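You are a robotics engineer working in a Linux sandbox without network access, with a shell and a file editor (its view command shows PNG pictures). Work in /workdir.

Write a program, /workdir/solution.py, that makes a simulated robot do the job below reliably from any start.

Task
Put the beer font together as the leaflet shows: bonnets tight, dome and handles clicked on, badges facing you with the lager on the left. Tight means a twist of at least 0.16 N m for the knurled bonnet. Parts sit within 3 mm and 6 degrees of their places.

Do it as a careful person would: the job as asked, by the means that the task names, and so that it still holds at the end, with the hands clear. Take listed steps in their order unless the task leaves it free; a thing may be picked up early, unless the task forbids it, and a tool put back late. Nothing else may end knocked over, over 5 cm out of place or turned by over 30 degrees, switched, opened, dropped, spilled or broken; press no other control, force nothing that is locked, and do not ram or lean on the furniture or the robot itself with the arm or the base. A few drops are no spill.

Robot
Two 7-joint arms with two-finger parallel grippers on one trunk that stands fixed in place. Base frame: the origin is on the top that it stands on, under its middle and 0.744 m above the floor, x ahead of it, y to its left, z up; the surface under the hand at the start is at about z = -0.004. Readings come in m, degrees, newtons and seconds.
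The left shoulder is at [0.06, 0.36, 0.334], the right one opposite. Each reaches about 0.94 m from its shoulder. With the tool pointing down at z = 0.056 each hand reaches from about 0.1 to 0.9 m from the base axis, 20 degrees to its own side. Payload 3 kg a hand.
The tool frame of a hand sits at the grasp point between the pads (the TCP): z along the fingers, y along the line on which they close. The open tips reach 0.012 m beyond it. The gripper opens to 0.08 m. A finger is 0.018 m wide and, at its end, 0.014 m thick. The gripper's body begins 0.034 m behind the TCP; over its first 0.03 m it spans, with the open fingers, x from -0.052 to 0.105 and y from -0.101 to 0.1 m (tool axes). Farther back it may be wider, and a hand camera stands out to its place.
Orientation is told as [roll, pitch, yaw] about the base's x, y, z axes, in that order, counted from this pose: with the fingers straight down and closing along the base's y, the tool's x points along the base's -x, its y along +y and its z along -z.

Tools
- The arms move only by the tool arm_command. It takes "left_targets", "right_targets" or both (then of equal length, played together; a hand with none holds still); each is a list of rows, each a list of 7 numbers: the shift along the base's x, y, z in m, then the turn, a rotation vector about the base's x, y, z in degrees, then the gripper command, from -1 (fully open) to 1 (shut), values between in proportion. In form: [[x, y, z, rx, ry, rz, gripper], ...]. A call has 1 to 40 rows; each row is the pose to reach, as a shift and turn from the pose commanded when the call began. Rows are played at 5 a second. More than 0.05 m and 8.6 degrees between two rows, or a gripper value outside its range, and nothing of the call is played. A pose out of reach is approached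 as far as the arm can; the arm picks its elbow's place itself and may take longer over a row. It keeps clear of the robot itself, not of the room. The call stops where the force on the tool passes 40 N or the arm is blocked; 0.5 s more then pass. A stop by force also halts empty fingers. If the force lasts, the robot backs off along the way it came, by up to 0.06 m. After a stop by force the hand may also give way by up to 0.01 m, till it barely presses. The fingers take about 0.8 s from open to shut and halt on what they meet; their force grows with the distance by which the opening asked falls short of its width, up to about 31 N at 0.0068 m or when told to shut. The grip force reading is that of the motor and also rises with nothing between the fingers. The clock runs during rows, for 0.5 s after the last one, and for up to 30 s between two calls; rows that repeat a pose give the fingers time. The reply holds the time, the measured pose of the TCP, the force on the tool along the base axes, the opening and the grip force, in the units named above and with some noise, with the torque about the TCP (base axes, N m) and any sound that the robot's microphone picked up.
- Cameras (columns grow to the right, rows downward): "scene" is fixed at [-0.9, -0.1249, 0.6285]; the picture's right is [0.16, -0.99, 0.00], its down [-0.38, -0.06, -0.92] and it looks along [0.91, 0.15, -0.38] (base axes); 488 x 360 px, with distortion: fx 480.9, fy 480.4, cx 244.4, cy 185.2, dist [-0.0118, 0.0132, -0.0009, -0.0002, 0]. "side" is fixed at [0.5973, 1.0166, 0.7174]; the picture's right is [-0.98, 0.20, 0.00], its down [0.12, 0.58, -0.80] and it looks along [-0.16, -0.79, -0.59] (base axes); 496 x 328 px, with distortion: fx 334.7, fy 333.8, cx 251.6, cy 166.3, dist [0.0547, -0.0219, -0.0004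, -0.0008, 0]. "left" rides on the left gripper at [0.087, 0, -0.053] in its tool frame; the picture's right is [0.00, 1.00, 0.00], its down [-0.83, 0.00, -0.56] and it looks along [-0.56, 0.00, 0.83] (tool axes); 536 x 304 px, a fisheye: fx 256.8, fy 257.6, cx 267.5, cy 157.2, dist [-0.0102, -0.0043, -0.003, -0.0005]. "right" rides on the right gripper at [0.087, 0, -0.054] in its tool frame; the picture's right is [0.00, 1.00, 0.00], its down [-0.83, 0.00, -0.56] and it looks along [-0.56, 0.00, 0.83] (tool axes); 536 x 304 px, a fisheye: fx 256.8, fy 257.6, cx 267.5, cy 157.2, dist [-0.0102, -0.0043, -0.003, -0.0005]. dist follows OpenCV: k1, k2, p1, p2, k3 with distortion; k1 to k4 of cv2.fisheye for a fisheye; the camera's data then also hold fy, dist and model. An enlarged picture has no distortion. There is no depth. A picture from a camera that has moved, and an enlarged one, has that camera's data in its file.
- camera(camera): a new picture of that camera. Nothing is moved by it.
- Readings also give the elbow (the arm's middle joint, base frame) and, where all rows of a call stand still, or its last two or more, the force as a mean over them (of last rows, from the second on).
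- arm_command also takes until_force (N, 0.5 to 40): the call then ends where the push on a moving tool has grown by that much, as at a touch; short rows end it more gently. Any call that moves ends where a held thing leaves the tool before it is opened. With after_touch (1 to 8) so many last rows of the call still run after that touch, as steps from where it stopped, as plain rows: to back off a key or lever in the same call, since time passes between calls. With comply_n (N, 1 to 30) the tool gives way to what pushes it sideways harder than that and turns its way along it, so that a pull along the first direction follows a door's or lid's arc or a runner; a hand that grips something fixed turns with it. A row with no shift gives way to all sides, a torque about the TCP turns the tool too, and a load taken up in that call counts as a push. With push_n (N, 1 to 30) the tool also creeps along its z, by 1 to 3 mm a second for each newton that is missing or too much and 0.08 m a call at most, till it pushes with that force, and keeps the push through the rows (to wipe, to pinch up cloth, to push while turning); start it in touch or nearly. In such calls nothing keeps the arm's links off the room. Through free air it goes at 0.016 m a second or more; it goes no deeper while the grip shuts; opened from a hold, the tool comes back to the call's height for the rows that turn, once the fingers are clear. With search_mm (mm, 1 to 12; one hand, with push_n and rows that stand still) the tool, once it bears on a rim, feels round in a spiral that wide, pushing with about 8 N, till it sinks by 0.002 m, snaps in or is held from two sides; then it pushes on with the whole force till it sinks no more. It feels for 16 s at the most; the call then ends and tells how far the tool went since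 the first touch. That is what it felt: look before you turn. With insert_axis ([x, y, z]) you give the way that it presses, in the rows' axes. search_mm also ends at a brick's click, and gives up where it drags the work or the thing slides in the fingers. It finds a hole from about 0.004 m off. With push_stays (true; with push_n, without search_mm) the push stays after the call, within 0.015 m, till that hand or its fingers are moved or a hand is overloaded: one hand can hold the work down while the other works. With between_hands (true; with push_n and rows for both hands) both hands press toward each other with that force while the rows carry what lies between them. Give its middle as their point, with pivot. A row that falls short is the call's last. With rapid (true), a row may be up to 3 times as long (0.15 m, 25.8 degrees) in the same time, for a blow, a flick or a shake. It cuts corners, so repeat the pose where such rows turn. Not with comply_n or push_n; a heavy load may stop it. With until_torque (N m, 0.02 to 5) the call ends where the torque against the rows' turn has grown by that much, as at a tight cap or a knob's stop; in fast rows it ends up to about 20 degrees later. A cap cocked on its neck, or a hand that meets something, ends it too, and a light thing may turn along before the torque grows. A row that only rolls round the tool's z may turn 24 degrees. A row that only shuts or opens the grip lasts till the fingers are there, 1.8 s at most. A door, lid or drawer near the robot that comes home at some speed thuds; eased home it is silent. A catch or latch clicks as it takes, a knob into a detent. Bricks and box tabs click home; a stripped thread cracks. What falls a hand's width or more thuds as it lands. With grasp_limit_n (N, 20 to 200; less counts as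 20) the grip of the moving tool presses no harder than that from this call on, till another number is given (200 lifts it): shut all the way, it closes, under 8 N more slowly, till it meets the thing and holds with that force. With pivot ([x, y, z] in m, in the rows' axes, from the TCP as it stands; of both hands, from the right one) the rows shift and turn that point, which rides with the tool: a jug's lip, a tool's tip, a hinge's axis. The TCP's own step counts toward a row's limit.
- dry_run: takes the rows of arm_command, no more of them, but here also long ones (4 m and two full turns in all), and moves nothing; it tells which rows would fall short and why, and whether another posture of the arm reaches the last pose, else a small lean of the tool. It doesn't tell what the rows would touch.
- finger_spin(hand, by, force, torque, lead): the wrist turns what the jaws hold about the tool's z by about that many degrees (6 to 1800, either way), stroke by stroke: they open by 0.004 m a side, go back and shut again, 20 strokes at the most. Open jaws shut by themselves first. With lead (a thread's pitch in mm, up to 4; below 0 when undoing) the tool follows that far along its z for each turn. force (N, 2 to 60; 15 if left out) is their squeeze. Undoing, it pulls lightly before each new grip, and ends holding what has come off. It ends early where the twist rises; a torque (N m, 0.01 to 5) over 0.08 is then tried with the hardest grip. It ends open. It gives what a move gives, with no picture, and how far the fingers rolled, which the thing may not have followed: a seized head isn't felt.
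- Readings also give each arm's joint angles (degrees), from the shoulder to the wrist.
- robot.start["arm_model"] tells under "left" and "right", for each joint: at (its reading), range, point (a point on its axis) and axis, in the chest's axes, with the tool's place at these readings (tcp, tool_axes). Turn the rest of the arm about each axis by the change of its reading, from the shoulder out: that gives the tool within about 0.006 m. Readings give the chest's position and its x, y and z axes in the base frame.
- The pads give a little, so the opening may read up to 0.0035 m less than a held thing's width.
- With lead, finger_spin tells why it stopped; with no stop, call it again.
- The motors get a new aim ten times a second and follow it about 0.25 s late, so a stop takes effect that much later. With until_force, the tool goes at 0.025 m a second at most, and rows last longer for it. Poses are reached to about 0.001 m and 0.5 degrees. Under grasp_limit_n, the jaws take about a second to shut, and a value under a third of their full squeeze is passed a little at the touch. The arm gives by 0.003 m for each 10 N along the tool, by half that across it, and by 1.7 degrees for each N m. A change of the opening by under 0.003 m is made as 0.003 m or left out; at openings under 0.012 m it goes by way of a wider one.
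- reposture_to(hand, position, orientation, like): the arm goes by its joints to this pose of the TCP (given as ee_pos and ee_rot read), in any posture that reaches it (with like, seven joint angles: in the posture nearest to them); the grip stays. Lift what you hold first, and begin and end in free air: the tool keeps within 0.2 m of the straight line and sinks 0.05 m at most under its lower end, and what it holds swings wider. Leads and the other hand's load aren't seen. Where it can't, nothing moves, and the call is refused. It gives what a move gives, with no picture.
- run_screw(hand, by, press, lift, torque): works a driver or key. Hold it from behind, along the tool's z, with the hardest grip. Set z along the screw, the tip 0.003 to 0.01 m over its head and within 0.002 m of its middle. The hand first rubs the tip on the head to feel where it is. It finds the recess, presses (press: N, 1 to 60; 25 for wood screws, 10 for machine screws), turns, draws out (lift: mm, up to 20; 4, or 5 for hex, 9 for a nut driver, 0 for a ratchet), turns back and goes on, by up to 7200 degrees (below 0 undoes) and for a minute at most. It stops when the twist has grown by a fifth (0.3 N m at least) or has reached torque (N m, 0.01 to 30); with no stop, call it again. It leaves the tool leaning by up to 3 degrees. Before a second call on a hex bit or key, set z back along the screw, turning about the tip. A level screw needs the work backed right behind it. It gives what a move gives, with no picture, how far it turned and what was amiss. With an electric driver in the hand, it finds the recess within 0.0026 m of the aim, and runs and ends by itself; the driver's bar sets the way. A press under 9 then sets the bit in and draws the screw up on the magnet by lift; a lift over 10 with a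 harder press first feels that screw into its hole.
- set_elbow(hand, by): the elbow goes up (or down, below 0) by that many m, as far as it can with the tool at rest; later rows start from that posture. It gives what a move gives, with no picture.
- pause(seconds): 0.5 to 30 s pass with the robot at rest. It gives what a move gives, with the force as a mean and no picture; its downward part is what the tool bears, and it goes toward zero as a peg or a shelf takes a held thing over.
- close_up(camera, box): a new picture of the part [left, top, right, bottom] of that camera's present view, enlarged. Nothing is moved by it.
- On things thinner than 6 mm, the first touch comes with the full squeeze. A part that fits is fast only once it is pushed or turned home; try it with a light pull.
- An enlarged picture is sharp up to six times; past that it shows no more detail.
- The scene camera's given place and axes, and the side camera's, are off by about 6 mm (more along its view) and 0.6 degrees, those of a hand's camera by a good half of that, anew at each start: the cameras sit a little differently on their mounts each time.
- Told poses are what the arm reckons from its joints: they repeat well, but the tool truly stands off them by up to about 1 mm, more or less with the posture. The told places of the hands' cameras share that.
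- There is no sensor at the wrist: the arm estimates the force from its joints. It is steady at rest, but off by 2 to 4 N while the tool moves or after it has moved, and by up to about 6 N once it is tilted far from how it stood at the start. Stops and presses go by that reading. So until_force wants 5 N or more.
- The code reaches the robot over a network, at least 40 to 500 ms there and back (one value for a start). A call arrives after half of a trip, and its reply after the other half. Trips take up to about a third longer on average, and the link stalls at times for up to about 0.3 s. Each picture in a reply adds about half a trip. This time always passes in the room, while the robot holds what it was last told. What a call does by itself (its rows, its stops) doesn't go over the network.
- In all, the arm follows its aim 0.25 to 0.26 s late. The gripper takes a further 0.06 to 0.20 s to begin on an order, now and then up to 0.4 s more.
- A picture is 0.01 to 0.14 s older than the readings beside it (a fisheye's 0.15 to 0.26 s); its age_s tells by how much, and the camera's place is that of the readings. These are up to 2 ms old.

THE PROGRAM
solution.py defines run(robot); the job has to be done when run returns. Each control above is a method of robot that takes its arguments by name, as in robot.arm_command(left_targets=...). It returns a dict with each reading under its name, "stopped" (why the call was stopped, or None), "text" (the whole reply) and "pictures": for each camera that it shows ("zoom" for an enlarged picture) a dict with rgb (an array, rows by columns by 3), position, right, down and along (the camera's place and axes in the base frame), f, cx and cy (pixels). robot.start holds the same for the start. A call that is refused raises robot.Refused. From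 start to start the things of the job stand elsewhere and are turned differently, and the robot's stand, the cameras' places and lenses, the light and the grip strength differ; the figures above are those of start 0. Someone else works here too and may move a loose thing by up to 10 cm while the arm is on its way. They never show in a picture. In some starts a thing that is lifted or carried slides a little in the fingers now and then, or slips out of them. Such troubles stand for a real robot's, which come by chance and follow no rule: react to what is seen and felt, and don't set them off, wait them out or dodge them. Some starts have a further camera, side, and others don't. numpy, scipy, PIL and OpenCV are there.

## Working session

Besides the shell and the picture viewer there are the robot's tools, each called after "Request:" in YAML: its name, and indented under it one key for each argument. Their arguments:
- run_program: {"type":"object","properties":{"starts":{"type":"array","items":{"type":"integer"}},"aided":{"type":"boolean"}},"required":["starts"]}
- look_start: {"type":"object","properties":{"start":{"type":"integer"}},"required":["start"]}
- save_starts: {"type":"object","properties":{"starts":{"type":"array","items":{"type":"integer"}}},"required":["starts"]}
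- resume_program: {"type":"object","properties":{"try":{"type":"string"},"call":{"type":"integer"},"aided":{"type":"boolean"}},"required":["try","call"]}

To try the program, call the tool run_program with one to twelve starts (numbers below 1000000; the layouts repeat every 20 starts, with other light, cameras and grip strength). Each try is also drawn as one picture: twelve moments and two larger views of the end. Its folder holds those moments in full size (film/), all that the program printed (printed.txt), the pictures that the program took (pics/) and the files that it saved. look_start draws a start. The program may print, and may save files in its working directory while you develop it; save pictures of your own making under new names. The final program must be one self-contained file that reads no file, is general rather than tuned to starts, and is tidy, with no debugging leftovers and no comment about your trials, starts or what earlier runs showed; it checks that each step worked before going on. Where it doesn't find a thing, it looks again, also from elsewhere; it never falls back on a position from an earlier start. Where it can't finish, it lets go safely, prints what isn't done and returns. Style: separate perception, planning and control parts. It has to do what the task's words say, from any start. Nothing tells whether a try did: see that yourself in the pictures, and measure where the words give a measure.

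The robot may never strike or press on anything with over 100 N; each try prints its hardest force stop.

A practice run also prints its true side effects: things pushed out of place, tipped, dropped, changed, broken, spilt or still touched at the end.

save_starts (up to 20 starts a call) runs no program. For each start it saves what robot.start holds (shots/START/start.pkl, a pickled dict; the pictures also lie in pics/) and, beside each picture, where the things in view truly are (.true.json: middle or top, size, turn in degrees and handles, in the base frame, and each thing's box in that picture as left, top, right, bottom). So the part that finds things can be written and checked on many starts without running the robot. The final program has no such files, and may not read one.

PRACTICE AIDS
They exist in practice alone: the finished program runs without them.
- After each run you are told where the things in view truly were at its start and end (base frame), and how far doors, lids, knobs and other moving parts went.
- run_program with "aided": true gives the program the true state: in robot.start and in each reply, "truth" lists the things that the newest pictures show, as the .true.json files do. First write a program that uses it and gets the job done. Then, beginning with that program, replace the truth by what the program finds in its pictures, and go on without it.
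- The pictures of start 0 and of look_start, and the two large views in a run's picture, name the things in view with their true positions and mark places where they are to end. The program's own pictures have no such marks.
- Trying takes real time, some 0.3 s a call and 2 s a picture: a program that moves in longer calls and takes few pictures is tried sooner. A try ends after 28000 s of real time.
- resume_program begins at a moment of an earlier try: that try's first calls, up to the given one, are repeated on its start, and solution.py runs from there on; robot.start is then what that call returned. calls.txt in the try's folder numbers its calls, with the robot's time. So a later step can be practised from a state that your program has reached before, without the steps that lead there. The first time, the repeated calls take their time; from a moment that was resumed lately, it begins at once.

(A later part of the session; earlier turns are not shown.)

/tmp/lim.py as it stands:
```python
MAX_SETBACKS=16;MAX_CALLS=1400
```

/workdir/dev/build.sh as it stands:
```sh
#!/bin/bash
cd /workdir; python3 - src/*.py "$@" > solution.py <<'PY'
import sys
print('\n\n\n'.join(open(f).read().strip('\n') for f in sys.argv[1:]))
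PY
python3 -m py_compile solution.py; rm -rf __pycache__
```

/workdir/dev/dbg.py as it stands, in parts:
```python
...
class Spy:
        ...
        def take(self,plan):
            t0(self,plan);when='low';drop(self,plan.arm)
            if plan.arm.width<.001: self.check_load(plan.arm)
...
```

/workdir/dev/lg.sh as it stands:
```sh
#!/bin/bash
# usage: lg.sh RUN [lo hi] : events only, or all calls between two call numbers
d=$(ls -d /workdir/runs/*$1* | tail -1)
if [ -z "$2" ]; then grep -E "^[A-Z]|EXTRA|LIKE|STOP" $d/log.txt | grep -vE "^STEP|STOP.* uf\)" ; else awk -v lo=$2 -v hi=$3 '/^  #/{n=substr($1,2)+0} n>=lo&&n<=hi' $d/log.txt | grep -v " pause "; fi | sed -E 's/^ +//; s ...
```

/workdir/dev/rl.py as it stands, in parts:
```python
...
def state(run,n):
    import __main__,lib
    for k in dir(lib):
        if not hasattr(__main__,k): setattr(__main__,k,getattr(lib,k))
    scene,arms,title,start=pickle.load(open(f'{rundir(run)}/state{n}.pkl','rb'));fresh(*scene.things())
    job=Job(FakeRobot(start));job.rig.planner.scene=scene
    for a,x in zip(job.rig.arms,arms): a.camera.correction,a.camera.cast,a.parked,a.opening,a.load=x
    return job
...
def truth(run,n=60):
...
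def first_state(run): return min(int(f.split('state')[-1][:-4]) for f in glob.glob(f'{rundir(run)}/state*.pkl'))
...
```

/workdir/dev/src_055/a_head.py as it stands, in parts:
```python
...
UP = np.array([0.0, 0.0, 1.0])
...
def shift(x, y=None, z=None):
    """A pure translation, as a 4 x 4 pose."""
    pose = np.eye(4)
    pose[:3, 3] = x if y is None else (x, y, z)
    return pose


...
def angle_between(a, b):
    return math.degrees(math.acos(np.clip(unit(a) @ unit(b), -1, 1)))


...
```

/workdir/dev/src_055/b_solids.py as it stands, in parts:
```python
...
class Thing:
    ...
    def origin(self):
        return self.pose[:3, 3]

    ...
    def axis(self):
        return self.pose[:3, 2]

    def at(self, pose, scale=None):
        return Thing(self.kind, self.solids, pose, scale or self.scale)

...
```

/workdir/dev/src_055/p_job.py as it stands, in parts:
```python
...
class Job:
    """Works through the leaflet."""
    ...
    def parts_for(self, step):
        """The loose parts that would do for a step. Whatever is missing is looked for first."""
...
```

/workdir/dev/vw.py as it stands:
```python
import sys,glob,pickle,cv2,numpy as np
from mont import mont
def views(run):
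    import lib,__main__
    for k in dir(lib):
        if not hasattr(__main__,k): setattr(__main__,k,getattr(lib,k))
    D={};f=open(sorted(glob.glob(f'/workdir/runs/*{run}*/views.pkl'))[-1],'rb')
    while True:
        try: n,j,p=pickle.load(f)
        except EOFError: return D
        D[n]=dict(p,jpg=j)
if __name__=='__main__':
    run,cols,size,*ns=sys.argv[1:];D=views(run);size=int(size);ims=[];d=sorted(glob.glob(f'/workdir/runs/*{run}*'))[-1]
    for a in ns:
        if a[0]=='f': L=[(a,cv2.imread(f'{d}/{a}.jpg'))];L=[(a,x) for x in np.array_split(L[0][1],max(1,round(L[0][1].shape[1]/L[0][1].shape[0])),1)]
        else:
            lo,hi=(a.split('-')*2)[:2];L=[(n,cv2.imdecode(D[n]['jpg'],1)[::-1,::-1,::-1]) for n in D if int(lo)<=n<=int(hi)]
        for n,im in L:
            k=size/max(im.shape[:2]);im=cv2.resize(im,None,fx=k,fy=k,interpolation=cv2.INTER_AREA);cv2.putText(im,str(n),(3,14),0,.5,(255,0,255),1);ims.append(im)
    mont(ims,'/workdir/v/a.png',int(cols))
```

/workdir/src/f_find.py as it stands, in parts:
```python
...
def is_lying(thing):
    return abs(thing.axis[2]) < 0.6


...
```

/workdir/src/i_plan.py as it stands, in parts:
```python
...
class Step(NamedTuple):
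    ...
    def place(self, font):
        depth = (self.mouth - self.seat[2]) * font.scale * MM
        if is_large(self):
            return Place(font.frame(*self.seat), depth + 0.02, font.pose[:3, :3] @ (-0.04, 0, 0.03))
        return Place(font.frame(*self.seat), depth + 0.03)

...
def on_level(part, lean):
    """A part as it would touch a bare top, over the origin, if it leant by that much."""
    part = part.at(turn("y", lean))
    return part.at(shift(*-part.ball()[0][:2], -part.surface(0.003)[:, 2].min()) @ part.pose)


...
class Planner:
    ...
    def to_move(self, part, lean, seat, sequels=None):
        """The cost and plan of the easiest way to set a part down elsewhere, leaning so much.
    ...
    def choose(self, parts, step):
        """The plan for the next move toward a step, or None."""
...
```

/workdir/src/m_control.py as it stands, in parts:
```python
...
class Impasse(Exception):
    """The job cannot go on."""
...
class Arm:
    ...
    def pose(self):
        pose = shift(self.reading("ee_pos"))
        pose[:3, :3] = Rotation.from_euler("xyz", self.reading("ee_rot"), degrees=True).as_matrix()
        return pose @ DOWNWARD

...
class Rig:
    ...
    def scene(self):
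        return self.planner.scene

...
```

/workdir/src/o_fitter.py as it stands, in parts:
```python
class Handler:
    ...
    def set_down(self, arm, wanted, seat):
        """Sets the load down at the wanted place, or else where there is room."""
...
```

Request:
run_program:
  starts: [171,172,175,177,180]
  aided: true

```text
start 171: the program crashed; ended at 80 s after 66 calls; force stops 0; side effects: none; picture: runs/067_start171/film.png
truly, at the start (base frame, m): steel drip tray middle [0.322, 0.383, 0.006], turned 15.0 degrees; black drip grid middle [0.122, 0.023, 0.004], turned -89.0 degrees; red seat seal middle [0.238, 0.218, -0.002], turned -157.0 degrees; white piston middle [0.237, -0.044, 0.018], turned -176.0 degrees; yellow lager badge middle [0.345, -0.121, 0.032], turned -96.0 degrees; red seat seal middle [0.553, 0.021, -0.002], turned 151.0 degrees; white piston middle [0.228, -0.218, 0.018], turned 27.0 degrees; green cider badge middle [0.336, -0.218, 0.032], turned -96.0 degrees; knurled bonnet middle [0.463, 0.284, 0.001], turned 175.0 degrees; black tap handle middle [0.483, -0.161, 0.005], turned 54.0 degrees; knurled bonnet middle [0.461, 0.42, 0.001], turned 83.0 degrees; black tap handle middle [0.453, -0.206, 0.005], turned 146.0 degrees; copper dome cap middle [0.371, 0.535, 0.008], turned 153.0 degrees; font leaflet middle [0.623, 0.357, 0.12], turned -98.0 degrees; pillar candle middle [0.952, -0.03, 0.168], turned 84.0 degrees; pillar candle middle [0.939, -0.159, 0.156], turned 84.0 degrees
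truly, at the end (base frame, m): steel drip tray middle [0.322, 0.383, 0.006], turned 15.0 degrees; black drip grid middle [0.122, 0.023, 0.004], turned -89.0 degrees; red seat seal middle [0.238, 0.218, -0.002], turned -157.0 degrees; white piston middle [0.237, -0.044, 0.018], turned -176.0 degrees; yellow lager badge middle [0.345, -0.121, 0.032], turned -96.0 degrees; red seat seal middle [0.553, 0.021, -0.002], turned 151.0 degrees; white piston middle [0.228, -0.218, 0.018], turned 27.0 degrees; green cider badge middle [0.336, -0.218, 0.032], turned -96.0 degrees; knurled bonnet middle [0.463, 0.284, 0.001], turned 175.0 degrees; black tap handle middle [0.483, -0.161, 0.005], turned 54.0 degrees; knurled bonnet middle [0.461, 0.42, 0.001], turned 83.0 degrees; black tap handle middle [0.453, -0.206, 0.005], turned 146.0 degrees; copper dome cap middle [0.371, 0.535, 0.008], turned 153.0 degrees; font leaflet middle [0.623, 0.357, 0.12], turned -98.0 degrees
FLIP None
Traceback (most recent call last):
  File "solution.py", line 3244, in run
    try: _run(S)
         ~~~~^^^
  File "solution.py", line 3086, in run
    Job(robot).run()
    ~~~~~~~~~~~~~~^^
  File "solution.py", line 3073, in run
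    if self.do(step):
       ~~~~~~~^^^^^^
  File "solution.py", line 3228, in do
    return d0(self,step)
  File "solution.py", line 3056, in do
    if self.attempt(step):
       ~~~~~~~~~~~~^^^^^^
  File "solution.py", line 3036, in attempt
    return self.fitter.mend(step) if step in self.rig.scene.fitted else self.move_for(step)
                                                                        ~~~~~~~~~~~~~^^^^^^
  File "solution.py", line 3099, in _move_for
    self.fitter.take(plan);self.fitter.set_down(plan.arm,plan.stopover,seat);done.append(1);return False
    ~~~~~~~~~~~~~~~~^^^^^^
  File "solution.py", line 2675, in take
    arm = plan.arm
          ^^^^^^^^
AttributeError: 'NoneType' object has no attribute 'arm'

start 172: the program crashed; ended at 95 s after 67 calls; force stops 0; side effects: none; picture: runs/067_start172/film.png
truly, at the start (base frame, m): steel drip tray middle [0.215, 0.345, 0.005], turned 111.0 degrees; black drip grid middle [0.136, -0.182, 0.003], turned -75.0 degrees; red seat seal middle [0.35, 0.235, -0.003], turned 35.0 degrees; white piston middle [0.24, -0.322, 0.019], turned -102.0 degrees; yellow lager badge middle [0.302, -0.206, 0.035], turned -94.0 degrees; red seat seal middle [0.324, 0.19, -0.003], turned 62.0 degrees; white piston middle [0.579, -0.129, 0.019], turned 27.0 degrees; green cider badge middle [0.295, -0.314, 0.035], turned -94.0 degrees; knurled bonnet middle [0.403, 0.2, 0.0], turned 125.0 degrees; black tap handle middle [0.492, -0.109, 0.005], turned -165.0 degrees; knurled bonnet middle [0.413, 0.283, 0.0], turned 27.0 degrees; black tap handle middle [0.461, -0.269, 0.005], turned -106.0 degrees; copper dome cap middle [0.139, 0.053, 0.007], turned -138.0 degrees; font leaflet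 middle [0.583, 0.352, 0.115], turned -89.0 degrees
truly, at the end (base frame, m): steel drip tray middle [0.215, 0.345, 0.005], turned 111.0 degrees; black drip grid middle [0.136, -0.182, 0.003], turned -75.0 degrees; red seat seal middle [0.35, 0.235, -0.003], turned 35.0 degrees; white piston middle [0.24, -0.322, 0.019], turned -102.0 degrees; yellow lager badge middle [0.302, -0.206, 0.035], turned -94.0 degrees; red seat seal middle [0.324, 0.19, -0.003], turned 62.0 degrees; white piston middle [0.579, -0.129, 0.019], turned 27.0 degrees; green cider badge middle [0.295, -0.314, 0.035], turned -94.0 degrees; knurled bonnet middle [0.403, 0.2, 0.0], turned 125.0 degrees; black tap handle middle [0.492, -0.109, 0.005], turned -165.0 degrees; knurled bonnet middle [0.413, 0.283, 0.0], turned 27.0 degrees; black tap handle middle [0.461, -0.269, 0.005], turned -106.0 degrees; copper dome cap middle [0.139, 0.053, 0.007], turned -138.0 degrees; font leaflet middle [0.583, 0.352, 0.115], turned -89.0 degrees
FLIP None
Traceback (most recent call last):
  File "solution.py", line 3244, in run
    try: _run(S)
         ~~~~^^^
  File "solution.py", line 3086, in run
    Job(robot).run()
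    ~~~~~~~~~~~~~~^^
  File "solution.py", line 3073, in run
    if self.do(step):
       ~~~~~~~^^^^^^
  File "solution.py", line 3228, in do
    return d0(self,step)
  File "solution.py", line 3056, in do
    if self.attempt(step):
       ~~~~~~~~~~~~^^^^^^
  File "solution.py", line 3036, in attempt
    return self.fitter.mend(step) if step in self.rig.scene.fitted else self.move_for(step)
                                                                        ~~~~~~~~~~~~~^^^^^^
  File "solution.py", line 3099, in _move_for
    self.fitter.take(plan);self.fitter.set_down(plan.arm,plan.stopover,seat);done.append(1);return False
    ~~~~~~~~~~~~~~~~^^^^^^
  File "solution.py", line 2675, in take
    arm = plan.arm
          ^^^^^^^^
AttributeError: 'NoneType' object has no attribute 'arm'

start 175: the program crashed; ended at 79 s after 66 calls; force stops 0; side effects: none; picture: runs/067_start175/film.png
truly, at the start (base frame, m): steel drip tray middle [0.159, 0.022, 0.004], turned -116.0 degrees; black drip grid middle [0.203, -0.218, 0.002], turned 83.0 degrees; red seat seal middle [0.144, -0.11, -0.003], turned -164.0 degrees; white piston middle [0.373, -0.153, 0.016], turned 80.0 degrees; yellow lager badge middle [0.375, -0.246, 0.03], turned -86.0 degrees; white piston middle [0.595, -0.22, 0.016], turned -1.0 degrees; green cider badge middle [0.381, -0.34, 0.03], turned -86.0 degrees; knurled bonnet middle [0.582, 0.07, 0.0], turned 1.0 degrees; black tap handle middle [0.531, -0.13, 0.004], turned -39.0 degrees; knurled bonnet middle [0.323, 0.27, 0.0], turned 59.0 degrees; black tap handle middle [0.545, -0.272, 0.004], turned -23.0 degrees; copper dome cap middle [0.229, 0.263, 0.006], turned 5.0 degrees; font leaflet middle [0.599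, 0.318, 0.117], turned -89.0 degrees
truly, at the end (base frame, m): steel drip tray middle [0.159, 0.022, 0.004], turned -116.0 degrees; black drip grid middle [0.203, -0.218, 0.002], turned 83.0 degrees; red seat seal middle [0.144, -0.11, -0.003], turned -164.0 degrees; white piston middle [0.373, -0.153, 0.016], turned 80.0 degrees; yellow lager badge middle [0.375, -0.246, 0.03], turned -86.0 degrees; white piston middle [0.595, -0.22, 0.016], turned -1.0 degrees; green cider badge middle [0.381, -0.34, 0.03], turned -86.0 degrees; knurled bonnet middle [0.582, 0.07, 0.0], turned 1.0 degrees; black tap handle middle [0.531, -0.13, 0.004], turned -39.0 degrees; knurled bonnet middle [0.323, 0.27, 0.0], turned 59.0 degrees; black tap handle middle [0.545, -0.272, 0.004], turned -23.0 degrees; copper dome cap middle [0.229, 0.263, 0.006], turned 5.0 degrees
FLIP None
Traceback (most recent call last):
  File "solution.py", line 3244, in run
    try: _run(S)
         ~~~~^^^
  File "solution.py", line 3086, in run
    Job(robot).run()
    ~~~~~~~~~~~~~~^^
  File "solution.py", line 3073, in run
    if self.do(step):
       ~~~~~~~^^^^^^
  File "solution.py", line 3228, in do
    return d0(self,step)
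  File "solution.py", line 3056, in do
    if self.attempt(step):
       ~~~~~~~~~~~~^^^^^^
  File "solution.py", line 3036, in attempt
    return self.fitter.mend(step) if step in self.rig.scene.fitted else self.move_for(step)
                                                                        ~~~~~~~~~~~~~^^^^^^
  File "solution.py", line 3099, in _move_for
    self.fitter.take(plan);self.fitter.set_down(plan.arm,plan.stopover,seat);done.append(1);return False
    ~~~~~~~~~~~~~~~~^^^^^^
  File "solution.py", line 2675, in take
    arm = plan.arm
          ^^^^^^^^
AttributeError: 'NoneType' object has no attribute 'arm'

start 177: the program crashed; ended at 76 s after 66 calls; force stops 0; side effects: none; picture: runs/067_start177/film.png
truly, at the start (base frame, m): steel drip tray middle [0.169, 0.171, 0.01], turned -55.0 degrees; black drip grid middle [0.221, -0.377, 0.008], turned -106.0 degrees; red seat seal middle [0.435, 0.118, 0.002], turned 134.0 degrees; white piston middle [0.462, -0.247, 0.024], turned -109.0 degrees; yellow lager badge middle [0.334, -0.332, 0.039], turned -86.0 degrees; red seat seal middle [0.113, -0.086, 0.002], turned -172.0 degrees; white piston middle [0.354, -0.527, 0.024], turned 153.0 degrees; green cider badge middle [0.341, -0.44, 0.039], turned -86.0 degrees; knurled bonnet middle [0.339, 0.052, 0.005], turned -98.0 degrees; black tap handle middle [0.367, -0.281, 0.02], turned -6.0 degrees; knurled bonnet middle [0.366, 0.137, 0.005], turned 10.0 degrees; black tap handle middle [0.462, -0.345, 0.015], turned 43.0 degrees; copper dome cap middle [0.331, 0.271, 0.012], turned -46.0 degrees; font leaflet middle [0.573, 0.25, 0.13], turned -86.0 degrees
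truly, at the end (base frame, m): steel drip tray middle [0.169, 0.171, 0.01], turned -55.0 degrees; black drip grid middle [0.221, -0.377, 0.008], turned -106.0 degrees; red seat seal middle [0.435, 0.118, 0.002], turned 134.0 degrees; white piston middle [0.462, -0.247, 0.024], turned -109.0 degrees; yellow lager badge middle [0.334, -0.332, 0.039], turned -86.0 degrees; red seat seal middle [0.113, -0.086, 0.002], turned -172.0 degrees; white piston middle [0.354, -0.527, 0.024], turned 153.0 degrees; green cider badge middle [0.341, -0.44, 0.039], turned -86.0 degrees; knurled bonnet middle [0.339, 0.052, 0.005], turned -98.0 degrees; black tap handle middle [0.367, -0.281, 0.02], turned -6.0 degrees; knurled bonnet middle [0.366, 0.137, 0.005], turned 10.0 degrees; black tap handle middle [0.462, -0.345, 0.015], turned 43.0 degrees; copper dome cap middle [0.331, 0.271, 0.012], turned -46.0 degrees; font leaflet middle [0.573, 0.25, 0.13], turned -86.0 degrees
FLIP None
Traceback (most recent call last):
  File "solution.py", line 3244, in run
    try: _run(S)
         ~~~~^^^
  File "solution.py", line 3086, in run
    Job(robot).run()
    ~~~~~~~~~~~~~~^^
  File "solution.py", line 3073, in run
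    if self.do(step):
       ~~~~~~~^^^^^^
  File "solution.py", line 3228, in do
    return d0(self,step)
  File "solution.py", line 3056, in do
    if self.attempt(step):
       ~~~~~~~~~~~~^^^^^^
  File "solution.py", line 3036, in attempt
    return self.fitter.mend(step) if step in self.rig.scene.fitted else self.move_for(step)
                                                                        ~~~~~~~~~~~~~^^^^^^
  File "solution.py", line 3099, in _move_for
    self.fitter.take(plan);self.fitter.set_down(plan.arm,plan.stopover,seat);done.append(1);return False
    ~~~~~~~~~~~~~~~~^^^^^^
  File "solution.py", line 2675, in take
    arm = plan.arm
          ^^^^^^^^
AttributeError: 'NoneType' object has no attribute 'arm'

start 180: the program crashed; ended at 101 s after 66 calls; force stops 0; side effects: none; picture: runs/067_start180/film.png
truly, at the start (base frame, m): steel drip tray middle [0.437, 0.467, 0.008], turned 157.0 degrees; black drip grid middle [-0.059, 0.15, 0.006], turned -170.0 degrees; red seat seal middle [0.198, 0.075, 0.0], turned 0.0 degrees; white piston middle [0.336, -0.084, 0.021], turned -158.0 degrees; yellow lager badge middle [0.135, -0.001, 0.035], turned -139.0 degrees; red seat seal middle [0.379, 0.264, 0.0], turned 91.0 degrees; white piston middle [0.122, -0.078, 0.031], turned 108.0 degrees; green cider badge middle [0.059, -0.066, 0.035], turned -139.0 degrees; knurled bonnet middle [0.473, 0.035, 0.003], turned -125.0 degrees; black tap handle middle [0.212, -0.089, 0.013], turned 16.0 degrees; knurled bonnet middle [0.547, 0.021, 0.003], turned -35.0 degrees; black tap handle middle [0.149, -0.197, 0.008], turned 105.0 degrees; copper dome cap middle [0.602, 0.298, 0.01], turned 168.0 degrees; pillar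 candle middle [0.637, -0.354, 0.172], turned 41.0 degrees; pillar candle middle [0.539, -0.439, 0.164], turned 41.0 degrees
truly, at the end (base frame, m): steel drip tray middle [0.437, 0.467, 0.008], turned 157.0 degrees; black drip grid middle [-0.059, 0.15, 0.006], turned -170.0 degrees; red seat seal middle [0.198, 0.075, 0.0], turned 0.0 degrees; white piston middle [0.336, -0.084, 0.021], turned -158.0 degrees; yellow lager badge middle [0.135, -0.001, 0.035], turned -139.0 degrees; red seat seal middle [0.379, 0.264, 0.0], turned 91.0 degrees; white piston middle [0.122, -0.078, 0.031], turned 108.0 degrees; green cider badge middle [0.059, -0.066, 0.035], turned -139.0 degrees; knurled bonnet middle [0.473, 0.035, 0.003], turned -125.0 degrees; black tap handle middle [0.212, -0.089, 0.013], turned 16.0 degrees; knurled bonnet middle [0.547, 0.021, 0.003], turned -35.0 degrees; black tap handle middle [0.149, -0.197, 0.008], turned 105.0 degrees; copper dome cap middle [0.602, 0.298, 0.01], turned 168.0 degrees; lighter button middle [0.25, -1.057, 0.151], slid to -0.0 (shut 0.0, open 0.003); gas lighter middle [0.27, -1.039, 0.132], turned 41.0 degrees
truly, parts that move: lighter button slides from 0 (shut) to 3 (open) mm: -0 at the start, -0 to -0 on the way, -0 at the end
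FLIP None
Traceback (most recent call last):
  File "solution.py", line 3244, in run
    try: _run(S)
         ~~~~^^^
  File "solution.py", line 3086, in run
    Job(robot).run()
    ~~~~~~~~~~~~~~^^
  File "solution.py", line 3073, in run
    if self.do(step):
       ~~~~~~~^^^^^^
  File "solution.py", line 3228, in do
    return d0(self,step)
  File "solution.py", line 3056, in do
    if self.attempt(step):
       ~~~~~~~~~~~~^^^^^^
  File "solution.py", line 3036, in attempt
    return self.fitter.mend(step) if step in self.rig.scene.fitted else self.move_for(step)
                                                                        ~~~~~~~~~~~~~^^^^^^
  File "solution.py", line 3099, in _move_for
    self.fitter.take(plan);self.fitter.set_down(plan.arm,plan.stopover,seat);done.append(1);return False
    ~~~~~~~~~~~~~~~~^^^^^^
  File "solution.py", line 2675, in take
    arm = plan.arm
          ^^^^^^^^
AttributeError: 'NoneType' object has no attribute 'arm'
```

```bash
cd /workdir/dev; cat > u4.py <<'PY'
from rl import *
import sys,time
for run in sys.argv[1:]:
    job=state(run,first_state(run));P=job.rig.planner;S=P.scene
    step=next(s for s in job.steps if s.kind=='dome');seat=step.place(S.font)
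    part=next(p for p in S.loose if p.kind=='dome')
    for lean in (110,120):
        t=time.time();c,pl=P.to_move(part,lean,seat);print(run,lean,round(c,1),pl and (pl.arm.side,pl.hold.cost,pl.stopover.pose[:3,3]),f'{time.time()-t:.0f}s',flush=True)
    for lean in (180,90):
        lv=on_level(part,lean);q=lv.at(shift(*part.origin[:2],S.table)@lv.pose);S.loose=[p for p in S.loose if p.kind!='dome']+[q]
        t=time.time();pl=P.choose([q],step);print(run,'from',lean,pl and (pl.arm.side,pl.hold.cost,round(pl.approach.cost,1),round(angle_between(pl.approach.poses[2,:3,2],-UP)),pl.stopover and round(angle_between(pl.stopover.pose[:3,2],UP))),f'{time.time()-t:.0f}s',flush=True)
PY
python3 u4.py 067_start171 067_start172 067_start180 > /tmp/a.txt & python3 u4.py 067_start175 067_start177; wait; cat /tmp/a.txt
```

```text
067_start175 110 inf None 0s
067_start175 120 inf None 0s
067_start175 from 180 ('right', 6.5, np.float64(2.3), 30, 90) 9s
067_start175 from 90 ('right', 6.5, np.float64(0.3), 18, 30) 10s
067_start177 110 inf None 0s
067_start177 120 inf None 0s
067_start177 from 180 ('left', 6.5, np.float64(2.2), 30, 90) 11s
067_start177 from 90 ('left', 6.2, np.float64(0.5), 30, 30) 12s
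067_start171 110 inf None 0s
067_start171 120 inf None 0s
067_start171 from 180 ('left', 6.5, np.float64(1.9), 30, 90) 8s
067_start171 from 90 ('left', 6.2, np.float64(0.4), 30, 30) 10s
067_start172 110 inf None 0s
067_start172 120 inf None 0s
067_start172 from 180 ('right', 6.5, np.float64(2.0), 30, 90) 10s
067_start172 from 90 ('right', 6.5, np.float64(0.3), 21, 30) 13s
067_start180 110 inf None 0s
067_start180 120 inf None 0s
067_start180 from 180 ('left', 6.5, np.float64(1.9), 30, 90) 10s
067_start180 from 90 ('left', 6.5, np.float64(0.1), 18, 30) 9s
```

```bash
cd /workdir/dev; cat > u4.py <<'PY'
from rl import *
import sys,time
for run in sys.argv[1:]:
    job=state(run,first_state(run));P=job.rig.planner;S=P.scene
    step=next(s for s in job.steps if s.kind=='dome');seat=step.place(S.font)
    part=next(p for p in S.loose if p.kind=='dome')
    for a,b in ((0,100),(0,90),(0,80),(90,150),(90,135)):
        lv=on_level(part,a);q=lv.at(shift(*part.origin[:2],S.table)@lv.pose);S.loose=[p for p in S.loose if p.kind!='dome']+[q]
        c,pl=P.to_move(q,b,seat);print(run,a,b,round(c,1),flush=True)
PY
python3 u4.py 067_start171  > /tmp/a.txt & python3 u4.py 067_start175 ; wait; cat /tmp/a.txt
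```

```text
067_start175 0 100 inf
067_start175 0 90 18.8
067_start175 0 80 12.6
067_start175 90 150 inf
067_start175 90 135 14.5
067_start171 0 100 inf
067_start171 0 90 15.1
067_start171 0 80 11.6
067_start171 90 150 14.1
067_start171 90 135 13.7
```

```bash
cat > /tmp/exp.py <<'PY'
SKIP=('drip tray','drip grid','left seal','left piston','left bonnet','right seal','right piston','right bonnet');STOP_AT='lager badge'
_m0=Job.move_for
def _move_for(self,step,done=[]):
    part=self.parts_for(step)[0];seat=step.place(self.rig.scene.font)
    print('IS',round(angle_between(part.axis,UP)))
    if part.axis[2]<-.6: done.append(1)
    if not done:
        plan=next(filter(None,(self.rig.planner.to_move(part,lean,seat)[1] for lean in ((135,) if is_lying(part) else (90,80)))),None)
        if plan is None: raise Impasse('no flip')
        self.fitter.take(plan);self.fitter.set_down(plan.arm,plan.stopover,seat);return False
    return _m0(self,step)
Job.move_for=_move_for
PY
cd /workdir; dev/build.sh /tmp/lim.py /tmp/exp.py dev/dbg.py
```

```text
(no output)
```

Request:
run_program:
  starts: [171,172,175,177]
  aided: true

```text
start 171: the program ran to its end; ended at 390 s after 246 calls; force stops 0; side effects: none; picture: runs/068_start171/film.png
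truly, at the start (base frame, m): steel drip tray middle [0.322, 0.383, 0.006], turned 15.0 degrees; black drip grid middle [0.122, 0.023, 0.004], turned -89.0 degrees; red seat seal middle [0.238, 0.218, -0.002], turned -157.0 degrees; white piston middle [0.237, -0.044, 0.018], turned -176.0 degrees; yellow lager badge middle [0.345, -0.121, 0.032], turned -96.0 degrees; red seat seal middle [0.553, 0.021, -0.002], turned 151.0 degrees; white piston middle [0.228, -0.218, 0.018], turned 27.0 degrees; green cider badge middle [0.336, -0.218, 0.032], turned -96.0 degrees; knurled bonnet middle [0.463, 0.284, 0.001], turned 175.0 degrees; black tap handle middle [0.483, -0.161, 0.005], turned 54.0 degrees; knurled bonnet middle [0.461, 0.42, 0.001], turned 83.0 degrees; black tap handle middle [0.453, -0.206, 0.005], turned 146.0 degrees; copper dome cap middle [0.371, 0.535, 0.008], turned 153.0 degrees; font leaflet middle [0.623, 0.357, 0.12], turned -98.0 degrees; pillar candle middle [0.952, -0.03, 0.168], turned 84.0 degrees; pillar candle middle [0.939, -0.159, 0.156], turned 84.0 degrees
truly, at the end (base frame, m): steel drip tray middle [0.322, 0.383, 0.006], turned 15.0 degrees; black drip grid middle [0.122, 0.023, 0.004], turned -89.0 degrees; red seat seal middle [0.238, 0.218, -0.002], turned -157.0 degrees; white piston middle [0.237, -0.044, 0.018], turned -176.0 degrees; yellow lager badge middle [0.345, -0.121, 0.032], turned -96.0 degrees; red seat seal middle [0.553, 0.021, -0.002], turned 151.0 degrees; white piston middle [0.228, -0.218, 0.018], turned 27.0 degrees; green cider badge middle [0.336, -0.218, 0.032], turned -96.0 degrees; knurled bonnet middle [0.463, 0.284, 0.001], turned 175.0 degrees; black tap handle middle [0.483, -0.161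, 0.005], turned 54.0 degrees; knurled bonnet middle [0.461, 0.42, 0.001], turned 83.0 degrees; black tap handle middle [0.453, -0.206, 0.005], turned 146.0 degrees; copper dome cap middle [0.42, 0.094, 0.231], turned 76.0 degrees; font leaflet middle [0.623, 0.357, 0.12], turned -98.0 degrees
IS 0
IS 89
IS 1
dome: the dome lies otherwise than it seemed
IS 180
IS 90
IS 0
dome: done

start 172: the program ran to its end; ended at 719 s after 342 calls; force stops 0; side effects: none; picture: runs/068_start172/film.png
truly, at the start (base frame, m): steel drip tray middle [0.215, 0.345, 0.005], turned 111.0 degrees; black drip grid middle [0.136, -0.182, 0.003], turned -75.0 degrees; red seat seal middle [0.35, 0.235, -0.003], turned 35.0 degrees; white piston middle [0.24, -0.322, 0.019], turned -102.0 degrees; yellow lager badge middle [0.302, -0.206, 0.035], turned -94.0 degrees; red seat seal middle [0.324, 0.19, -0.003], turned 62.0 degrees; white piston middle [0.579, -0.129, 0.019], turned 27.0 degrees; green cider badge middle [0.295, -0.314, 0.035], turned -94.0 degrees; knurled bonnet middle [0.403, 0.2, 0.0], turned 125.0 degrees; black tap handle middle [0.492, -0.109, 0.005], turned -165.0 degrees; knurled bonnet middle [0.413, 0.283, 0.0], turned 27.0 degrees; black tap handle middle [0.461, -0.269, 0.005], turned -106.0 degrees; copper dome cap middle [0.139, 0.053, 0.007], turned -138.0 degrees; font leaflet middle [0.583, 0.352, 0.115], turned -89.0 degrees
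truly, at the end (base frame, m): steel drip tray middle [0.215, 0.345, 0.005], turned 111.0 degrees; black drip grid middle [0.136, -0.182, 0.003], turned -75.0 degrees; red seat seal middle [0.35, 0.235, -0.003], turned 35.0 degrees; white piston middle [0.24, -0.322, 0.019], turned -102.0 degrees; yellow lager badge middle [0.302, -0.206, 0.035], turned -94.0 degrees; red seat seal middle [0.324, 0.19, -0.003], turned 62.0 degrees; white piston middle [0.579, -0.129, 0.019], turned 27.0 degrees; green cider badge middle [0.295, -0.314, 0.035], turned -94.0 degrees; knurled bonnet middle [0.403, 0.2, 0.0], turned 125.0 degrees; black tap handle middle [0.492, -0.109, 0.005], turned -165.0 degrees; knurled bonnet middle [0.413, 0.283, 0.0], turned 27.0 degrees; black tap handle middle [0.461, -0.269, 0.005], turned -106.0 degrees; copper dome cap middle [0.378, 0.005, 0.253], turned 102.0 degrees
IS 0
IS 89
IS 1
dome: the dome lies otherwise than it seemed
IS 180
dome: the left arm finds no way
IS 180
dome: the dome is not where it was
IS 1
dome: the dome lies otherwise than it seemed
IS 180
IS 89
IS 89
IS 0
dome: done

start 175: the program ran to its end; ended at 219 s after 149 calls; force stops 0; side effects: none; picture: runs/068_start175/film.png
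truly, at the start (base frame, m): steel drip tray middle [0.159, 0.022, 0.004], turned -116.0 degrees; black drip grid middle [0.203, -0.218, 0.002], turned 83.0 degrees; red seat seal middle [0.144, -0.11, -0.003], turned -164.0 degrees; white piston middle [0.373, -0.153, 0.016], turned 80.0 degrees; yellow lager badge middle [0.375, -0.246, 0.03], turned -86.0 degrees; white piston middle [0.595, -0.22, 0.016], turned -1.0 degrees; green cider badge middle [0.381, -0.34, 0.03], turned -86.0 degrees; knurled bonnet middle [0.582, 0.07, 0.0], turned 1.0 degrees; black tap handle middle [0.531, -0.13, 0.004], turned -39.0 degrees; knurled bonnet middle [0.323, 0.27, 0.0], turned 59.0 degrees; black tap handle middle [0.545, -0.272, 0.004], turned -23.0 degrees; copper dome cap middle [0.229, 0.263, 0.006], turned 5.0 degrees; font leaflet middle [0.599, 0.318, 0.117], turned -89.0 degrees
truly, at the end (base frame, m): steel drip tray middle [0.159, 0.022, 0.004], turned -116.0 degrees; black drip grid middle [0.203, -0.218, 0.002], turned 83.0 degrees; red seat seal middle [0.144, -0.11, -0.003], turned -164.0 degrees; white piston middle [0.373, -0.153, 0.016], turned 80.0 degrees; yellow lager badge middle [0.375, -0.246, 0.03], turned -86.0 degrees; red seat seal middle [0.113, 0.163, -0.003], turned -171.0 degrees; white piston middle [0.595, -0.22, 0.016], turned -1.0 degrees; green cider badge middle [0.381, -0.34, 0.03], turned -86.0 degrees; knurled bonnet middle [0.582, 0.07, 0.0], turned 1.0 degrees; black tap handle middle [0.531, -0.13, 0.004], turned -39.0 degrees; knurled bonnet middle [0.323, 0.27, 0.0], turned 59.0 degrees; black tap handle middle [0.545, -0.272, 0.004], turned -23.0 degrees; copper dome cap middle [0.249, 0.358, 0.017], turned -90.0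 degrees
IS 0
IS 91
Stopped: no flip.
Not done: drip tray, drip grid, left seal, left piston, left bonnet, right seal, right piston, right bonnet, dome, lager badge, cider badge, left handle, right handle

start 177: the program ran to its end; ended at 419 s after 263 calls; force stops 0; side effects: none; picture: runs/068_start177/film.png
truly, at the start (base frame, m): steel drip tray middle [0.169, 0.171, 0.01], turned -55.0 degrees; black drip grid middle [0.221, -0.377, 0.008], turned -106.0 degrees; red seat seal middle [0.435, 0.118, 0.002], turned 134.0 degrees; white piston middle [0.462, -0.247, 0.024], turned -109.0 degrees; yellow lager badge middle [0.334, -0.332, 0.039], turned -86.0 degrees; red seat seal middle [0.113, -0.086, 0.002], turned -172.0 degrees; white piston middle [0.354, -0.527, 0.024], turned 153.0 degrees; green cider badge middle [0.341, -0.44, 0.039], turned -86.0 degrees; knurled bonnet middle [0.339, 0.052, 0.005], turned -98.0 degrees; black tap handle middle [0.367, -0.281, 0.02], turned -6.0 degrees; knurled bonnet middle [0.366, 0.137, 0.005], turned 10.0 degrees; black tap handle middle [0.462, -0.345, 0.015], turned 43.0 degrees; copper dome cap middle [0.331, 0.271, 0.012], turned -46.0 degrees; font leaflet middle [0.573, 0.25, 0.13], turned -86.0 degrees
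truly, at the end (base frame, m): steel drip tray middle [0.169, 0.171, 0.01], turned -55.0 degrees; black drip grid middle [0.221, -0.377, 0.008], turned -106.0 degrees; red seat seal middle [0.435, 0.118, 0.002], turned 134.0 degrees; white piston middle [0.462, -0.247, 0.024], turned -109.0 degrees; yellow lager badge middle [0.334, -0.332, 0.039], turned -86.0 degrees; red seat seal middle [0.113, -0.086, 0.002], turned -172.0 degrees; white piston middle [0.354, -0.527, 0.024], turned 153.0 degrees; green cider badge middle [0.341, -0.44, 0.039], turned -86.0 degrees; knurled bonnet middle [0.339, 0.052, 0.005], turned -98.0 degrees; black tap handle middle [0.367, -0.281, 0.02], turned -6.0 degrees; knurled bonnet middle [0.366, 0.137, 0.005], turned 10.0 degrees; black tap handle middle [0.462, -0.345, 0.015], turned 43.0 degrees; copper dome cap middle [0.382, -0.113, 0.257], turned -9.0 degrees
IS 1
IS 89
IS 0
dome: the dome lies otherwise than it seemed
IS 180
IS 89
IS 0
dome: done
```

```bash
cd /workdir/dev; W=170 ./lg.sh 068_start172 | tail -n +14 | head -70
```

```text
LOAD T[-0.4 0.1 0.3] tilt 91/90
SEEK dome 8 [(0.56,[123.0,64.0,21.0],0.01)] 5s
FIT4 inspect dome [-0.52 -0.46 0.98] [-0. 0.3 0.15] s1.000 g0.44>0.66 m0.65
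FIT5 check_load dome [0.12 -0.39 0.29] [-0. -0.18 -0.2] s0.996 g0.33>0.69 m0.64
LOAD T[-0.1 0.1 0.8] tilt 90/90
FIT6 check_load dome [-0.01 0.49 0.13] [-0. 0.3 -0.04] s0.994 g0.41>0.67 m0.66
LOAD T[0.5 0.1 -0.2] tilt 135/135
SEEK dome 8 [(0.69,[134.0,68.0,9.0],1.0)] 4s
#152 repos l [156.8,105.9,92.1] F [-2.5,1.6,1.0] w 70.0 0.1 [-30,30,56,162,-133,-7,37] LIKE [-29. 30. 57. 160. -143. -8. 49.]  
FIT7 inspect dome [0.55 -0.22 1.2] [77.79 155.17 -45.51] s1.000 g0.11>0.68 m0.65
SETBACK the dome lies otherwise than it seemed
SHIFT dome 16.224017946128026 ('right',6.5,([0.14,0.01,0.02]))
CHOOSE @157 dome ('right','tilt',150,6.5,1.58,0.07) 11s
SETBACK the left arm finds no way
SHIFT dome 17.84534060236622 ('left',6.5,([0.37,0.41,0.02]))
CHOOSE @158 dome ('left','tilt',150,6.5,3.36,0.07) 11s
FIT8 inspect dome [-0.34 0.09 0.33] [0.11 -0.03 0.12] s1.000 g0.34>0.36 m-0.04
SETBACK the dome is not where it was
SETBACK the left arm finds no way
#171 repos l [487.2,0.3,388.8] F [-1.1,-0.1,1.7] w 70.0 0.1 [-51,46,82,120,-129,-22,78] LIKE [-49. 36. 75. 124. -107. -29. 59.]  
SEEK dome 8 [(0.67,[126.0,123.0,9.0],1.0)] 3s
CHOOSE @187 dome ('right','tilt',0,0.0,0.06,0.07) 1s
FIT9 inspect dome [-0.28 -0.27 2.] [-168.53 -62.11 0.54] s1.000 g0.49>0.59 m0.60
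SETBACK the dome lies otherwise than it seemed
SHIFT dome 16.572526874347698 ('right',6.5,([0.14,0.01,0.02]))
CHOOSE @193 dome ('right','tilt',150,6.5,1.95,0.07) 10s
FIT10 inspect dome [-0.49 -0.01 -0.24] [0.08 0.04 -0.09] s1.000 g0.38>0.67 m0.62
FIT11 check_load dome [0.3 -0.01 -0.11] [-0. 0.88 0.] s1.004 g0.41>0.47 m0.46
LOAD T[0.5 0.8 -0.1] tilt 180/179
REFUSED reposture_to right [104. 35. -29. 117. 25. 93. -3.] [0.1 0.02 0.09] it found no way there; nothing moved
FIT12 check_load dome [0.1 0.14 0.35] [0.01 -0.09 -0.] s1.002 g0.32>0.51 m0.46
LOAD T[0.4 0.7 1.2] tilt 91/90
SEEK dome 8 [(0.62,[131.0,-1.0,21.0],0.01)] 5s
SHIFT dome 17.143059939498773 ('right',6.5,([0.14,0.12,0.02]))
CHOOSE @230 dome ('right','tilt',130,6.5,0.9,0.07) 21s
FIT13 inspect dome [-0.69 0.25 0.52] [0.1 -0.14 -0.12] s1.000 g0.45>0.55 m0.56
FIT14 check_load dome [-0.34 0.21 0.83] [-0.18 0.36 0.22] s1.008 g0.35>0.56 m0.56
LOAD T[0.2 0.2 1.8] tilt 90/89
FIT15 check_load dome [0.3 -0.39 0.01] [-0.03 0.19 0.04] s1.010 g0.50>0.58 m0.54
LOAD T[-0.2 0.4 0.8] tilt 91/90
SEEK dome 8 [(0.54,[130.0,125.0,21.0],0.02)] 4s
SHIFT dome 16.200881762563192 ('right',6.5,([0.13,0.17,0.]))
CHOOSE @264 dome ('right','tilt',75,6.5,2.42,0.07) 10s
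FIT16 inspect dome [-1.09 0.19 1.22] [-0.11 -0.88 -0.14] s1.000 g0.50>0.74 m0.70
FIT17 check_load dome [0.17 0.12 0.42] [0.11 -0.12 0.41] s1.001 g0.53>0.72 m0.68
LOAD T[-1.1 -0.1 0.4] tilt 90/90
FIT18 check_load dome [-0.16 -0.19 -0.37] [0.01 -0. 0.05] s0.997 g0.59>0.75 m0.76
LOAD T[-0.1 0.6 0.9] tilt 30/30
SEEK dome 8 [(0.82,[126.0,159.0,7.0],1.0)] 3s
CHOOSE @303 dome ('right','tilt',0,0.0,0.05,0.07) 1s
FIT19 inspect dome [-0.51 0.02 0.78] [-0.33 0.13 0.01] s1.000 g0.62>0.68 m0.71
FIT20 check_load dome [-0.58 0.07 -1.44] [0.12 0.14 -0.] s0.996 g0.01>0.60 m0.64
LOAD T[-0.4 -0.2 0.9] tilt 0/0
FIT21 font_near font [-0.4 -0.22 -0.57] [-0.03 -0.02 0.01] s1.000 g0.24>0.47 
FIT22 check_load dome [-0.02 -0.01 0.05] [-0.22 -0.01 0.] s0.998 g0.50>0.50 m0.45
LOAD T[-0.3 -0.3 0.3] tilt 0/0
ENTER dome True [0.37 -0.27 0.72] T[0.3 0.5 0.8] tilt 0/0
FASTEN dome True
FIT23 seen_on_seat dome [0.17 -0.11 0.73] [0.02 -0.04 -0.01] s1.000 g0.38>0.61 m0.61
SEEN dome (True,([0.12,0.13,-0.67]),'T[0.5 -0.1 0.3] tilt 0/0')
```

```bash
cd /workdir/dev; W=200 ./lg.sh 068_start172 150 172; python3 - <<'PY'
for l in open('/workdir/runs/068_start172/truth.txt'):
    k,r=l.split(' ',1)
    if 150<=int(k)<=180:
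        c=[x for x in eval(r) if 'dome' in x['name']]
        if c: print(k,c[0]['centre'],c[0].get('tilt'),end=' | ')
PY
```

```text
#150 repos l [290.0,765.7,379.4] F [-2.4,0.8,0.1] w 70.0 0.0 [-66,-19,14,135,-29,62,7]  
#151 repos l [366.2,415.4,169.1] F [-0.2,0.1,1.8] w 70.0 0.2 [-30,-20,4,171,-111,-2,44]  
#152 repos l [156.8,105.9,92.1] F [-2.5,1.6,1.0] w 70.0 0.1 [-30,30,56,162,-133,-7,37] LIKE [-29. 30. 57. 160. -143. -8. 49.]  
#155 l 6x[-12.5,-21.4,-43.6] uf=12 [144.7,84.3,48.3] F [-1.2,0.2,3.7] w 70.0 0.0  
FIT7 inspect dome [0.55 -0.22 1.2] [77.79 155.17 -45.51] s1.000 g0.11>0.68 m0.65
SETBACK the dome lies otherwise than it seemed
SHIFT dome 16.224017946128026 ('right',6.5,([0.14,0.01,0.02]))
CHOOSE @157 dome ('right','tilt',150,6.5,1.58,0.07) 11s
#158 r 3x[0.0,0.0,0.0] [146.3,-847.4,467.7] F [0.6,1.7,1.4] w 71.3 0.1  
SETBACK the left arm finds no way
SHIFT dome 17.84534060236622 ('left',6.5,([0.37,0.41,0.02]))
CHOOSE @158 dome ('left','tilt',150,6.5,3.36,0.07) 11s
#159 repos l [156.7,106.6,84.0] F [-0.1,0.9,1.4] w 70.0 0.1 [-30,32,55,161,-138,-5,40]  
#162 l 6x[-12.8,-21.8,-43.2] uf=12 [143.8,84.9,40.5] F [0.1,0.7,1.3] w 70.0 0.0  
FIT8 inspect dome [-0.34 0.09 0.33] [0.11 -0.03 0.12] s1.000 g0.34>0.36 m-0.04
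SETBACK the dome is not where it was
SETBACK the left arm finds no way
#165 repos l [135.5,78.4,73.1] F [-2.2,1.6,1.6] w 70.0 0.0 [-22,45,49,154,-144,-8,18]  
#166 repos l [123.1,64.6,115.3] F [-1.3,0.0,0.6] w 70.0 0.0 [-28,48,52,158,-133,-13,25]  
#167 repos l [100.8,56.1,208.0] F [-1.5,0.3,-0.3] w 70.0 0.1 [-33,51,55,160,-125,-30,36]  
#168 repos l [113.6,19.2,263.1] F [-1.3,-1.0,0.1] w 70.0 0.1 [-38,51,68,159,-119,-29,41]  
#169 repos l [183.6,-29.0,338.2] F [-2.2,0.8,0.1] w 70.0 0.0 [-42,59,79,153,-109,-27,75]  
#170 repos l [183.7,-28.9,398.8] F [-1.8,-0.5,1.1] w 70.0 0.1 [-48,50,91,150,-111,-32,91]  
#171 repos l [487.2,0.3,388.8] F [-1.1,-0.1,1.7] w 70.0 0.1 [-51,46,82,120,-129,-22,78] LIKE [-49. 36. 75. 124. -107. -29. 59.]  
#172 repos l [710.0,264.4,354.7] F [-1.3,0.5,2.9] w 70.0 0.0 [-66,25,70,122,-64,3,31]  
150 [0.134, 0.068, 0.007] 180 | 151 [0.134, 0.068, 0.007] 180 | 152 [0.134, 0.068, 0.007] 180 | 153 [0.134, 0.068, 0.007] 180 | 154 [0.134, 0.068, 0.007] 180 | 155 [0.134, 0.068, 0.007] 180 | 156 [0.134, 0.068, 0.007] 180 | 157 [0.134, 0.068, 0.007] 180 | 158 [0.134, 0.068, 0.007] 180 | 159 [0.134, 0.068, 0.007] 180 | 160 [0.134, 0.068, 0.007] 180 | 161 [0.134, 0.068, 0.007] 180 | 162 [0.126, 0.123, 0.007] 180 | 163 [0.126, 0.123, 0.007] 180 | 164 [0.126, 0.123, 0.007] 180 | 165 [0.126, 0.123, 0.007] 180 | 166 [0.126, 0.123, 0.007] 180 | 167 [0.126, 0.123, 0.007] 180 | 168 [0.126, 0.123, 0.007] 180 | 169 [0.126, 0.123, 0.007] 180 | 170 [0.126, 0.123, 0.007] 180 | 171 [0.126, 0.123, 0.007] 180 | 172 [0.126, 0.123, 0.007] 180 | 173 [0.126, 0.123, 0.007] 180 | 174 [0.126, 0.123, 0.007] 180 | 175 [0.126, 0.123, 0.007] 180 | 176 [0.126, 0.123, 0.007] 180 | 177 [0.126, 0.123, 0.007] 180 | 178 [0.126, 0.123, 0.007] 180 | 179 [0.126, 0.123, 0.007] 180 | 180 [0.126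, 0.123, 0.007] 180 | 
```

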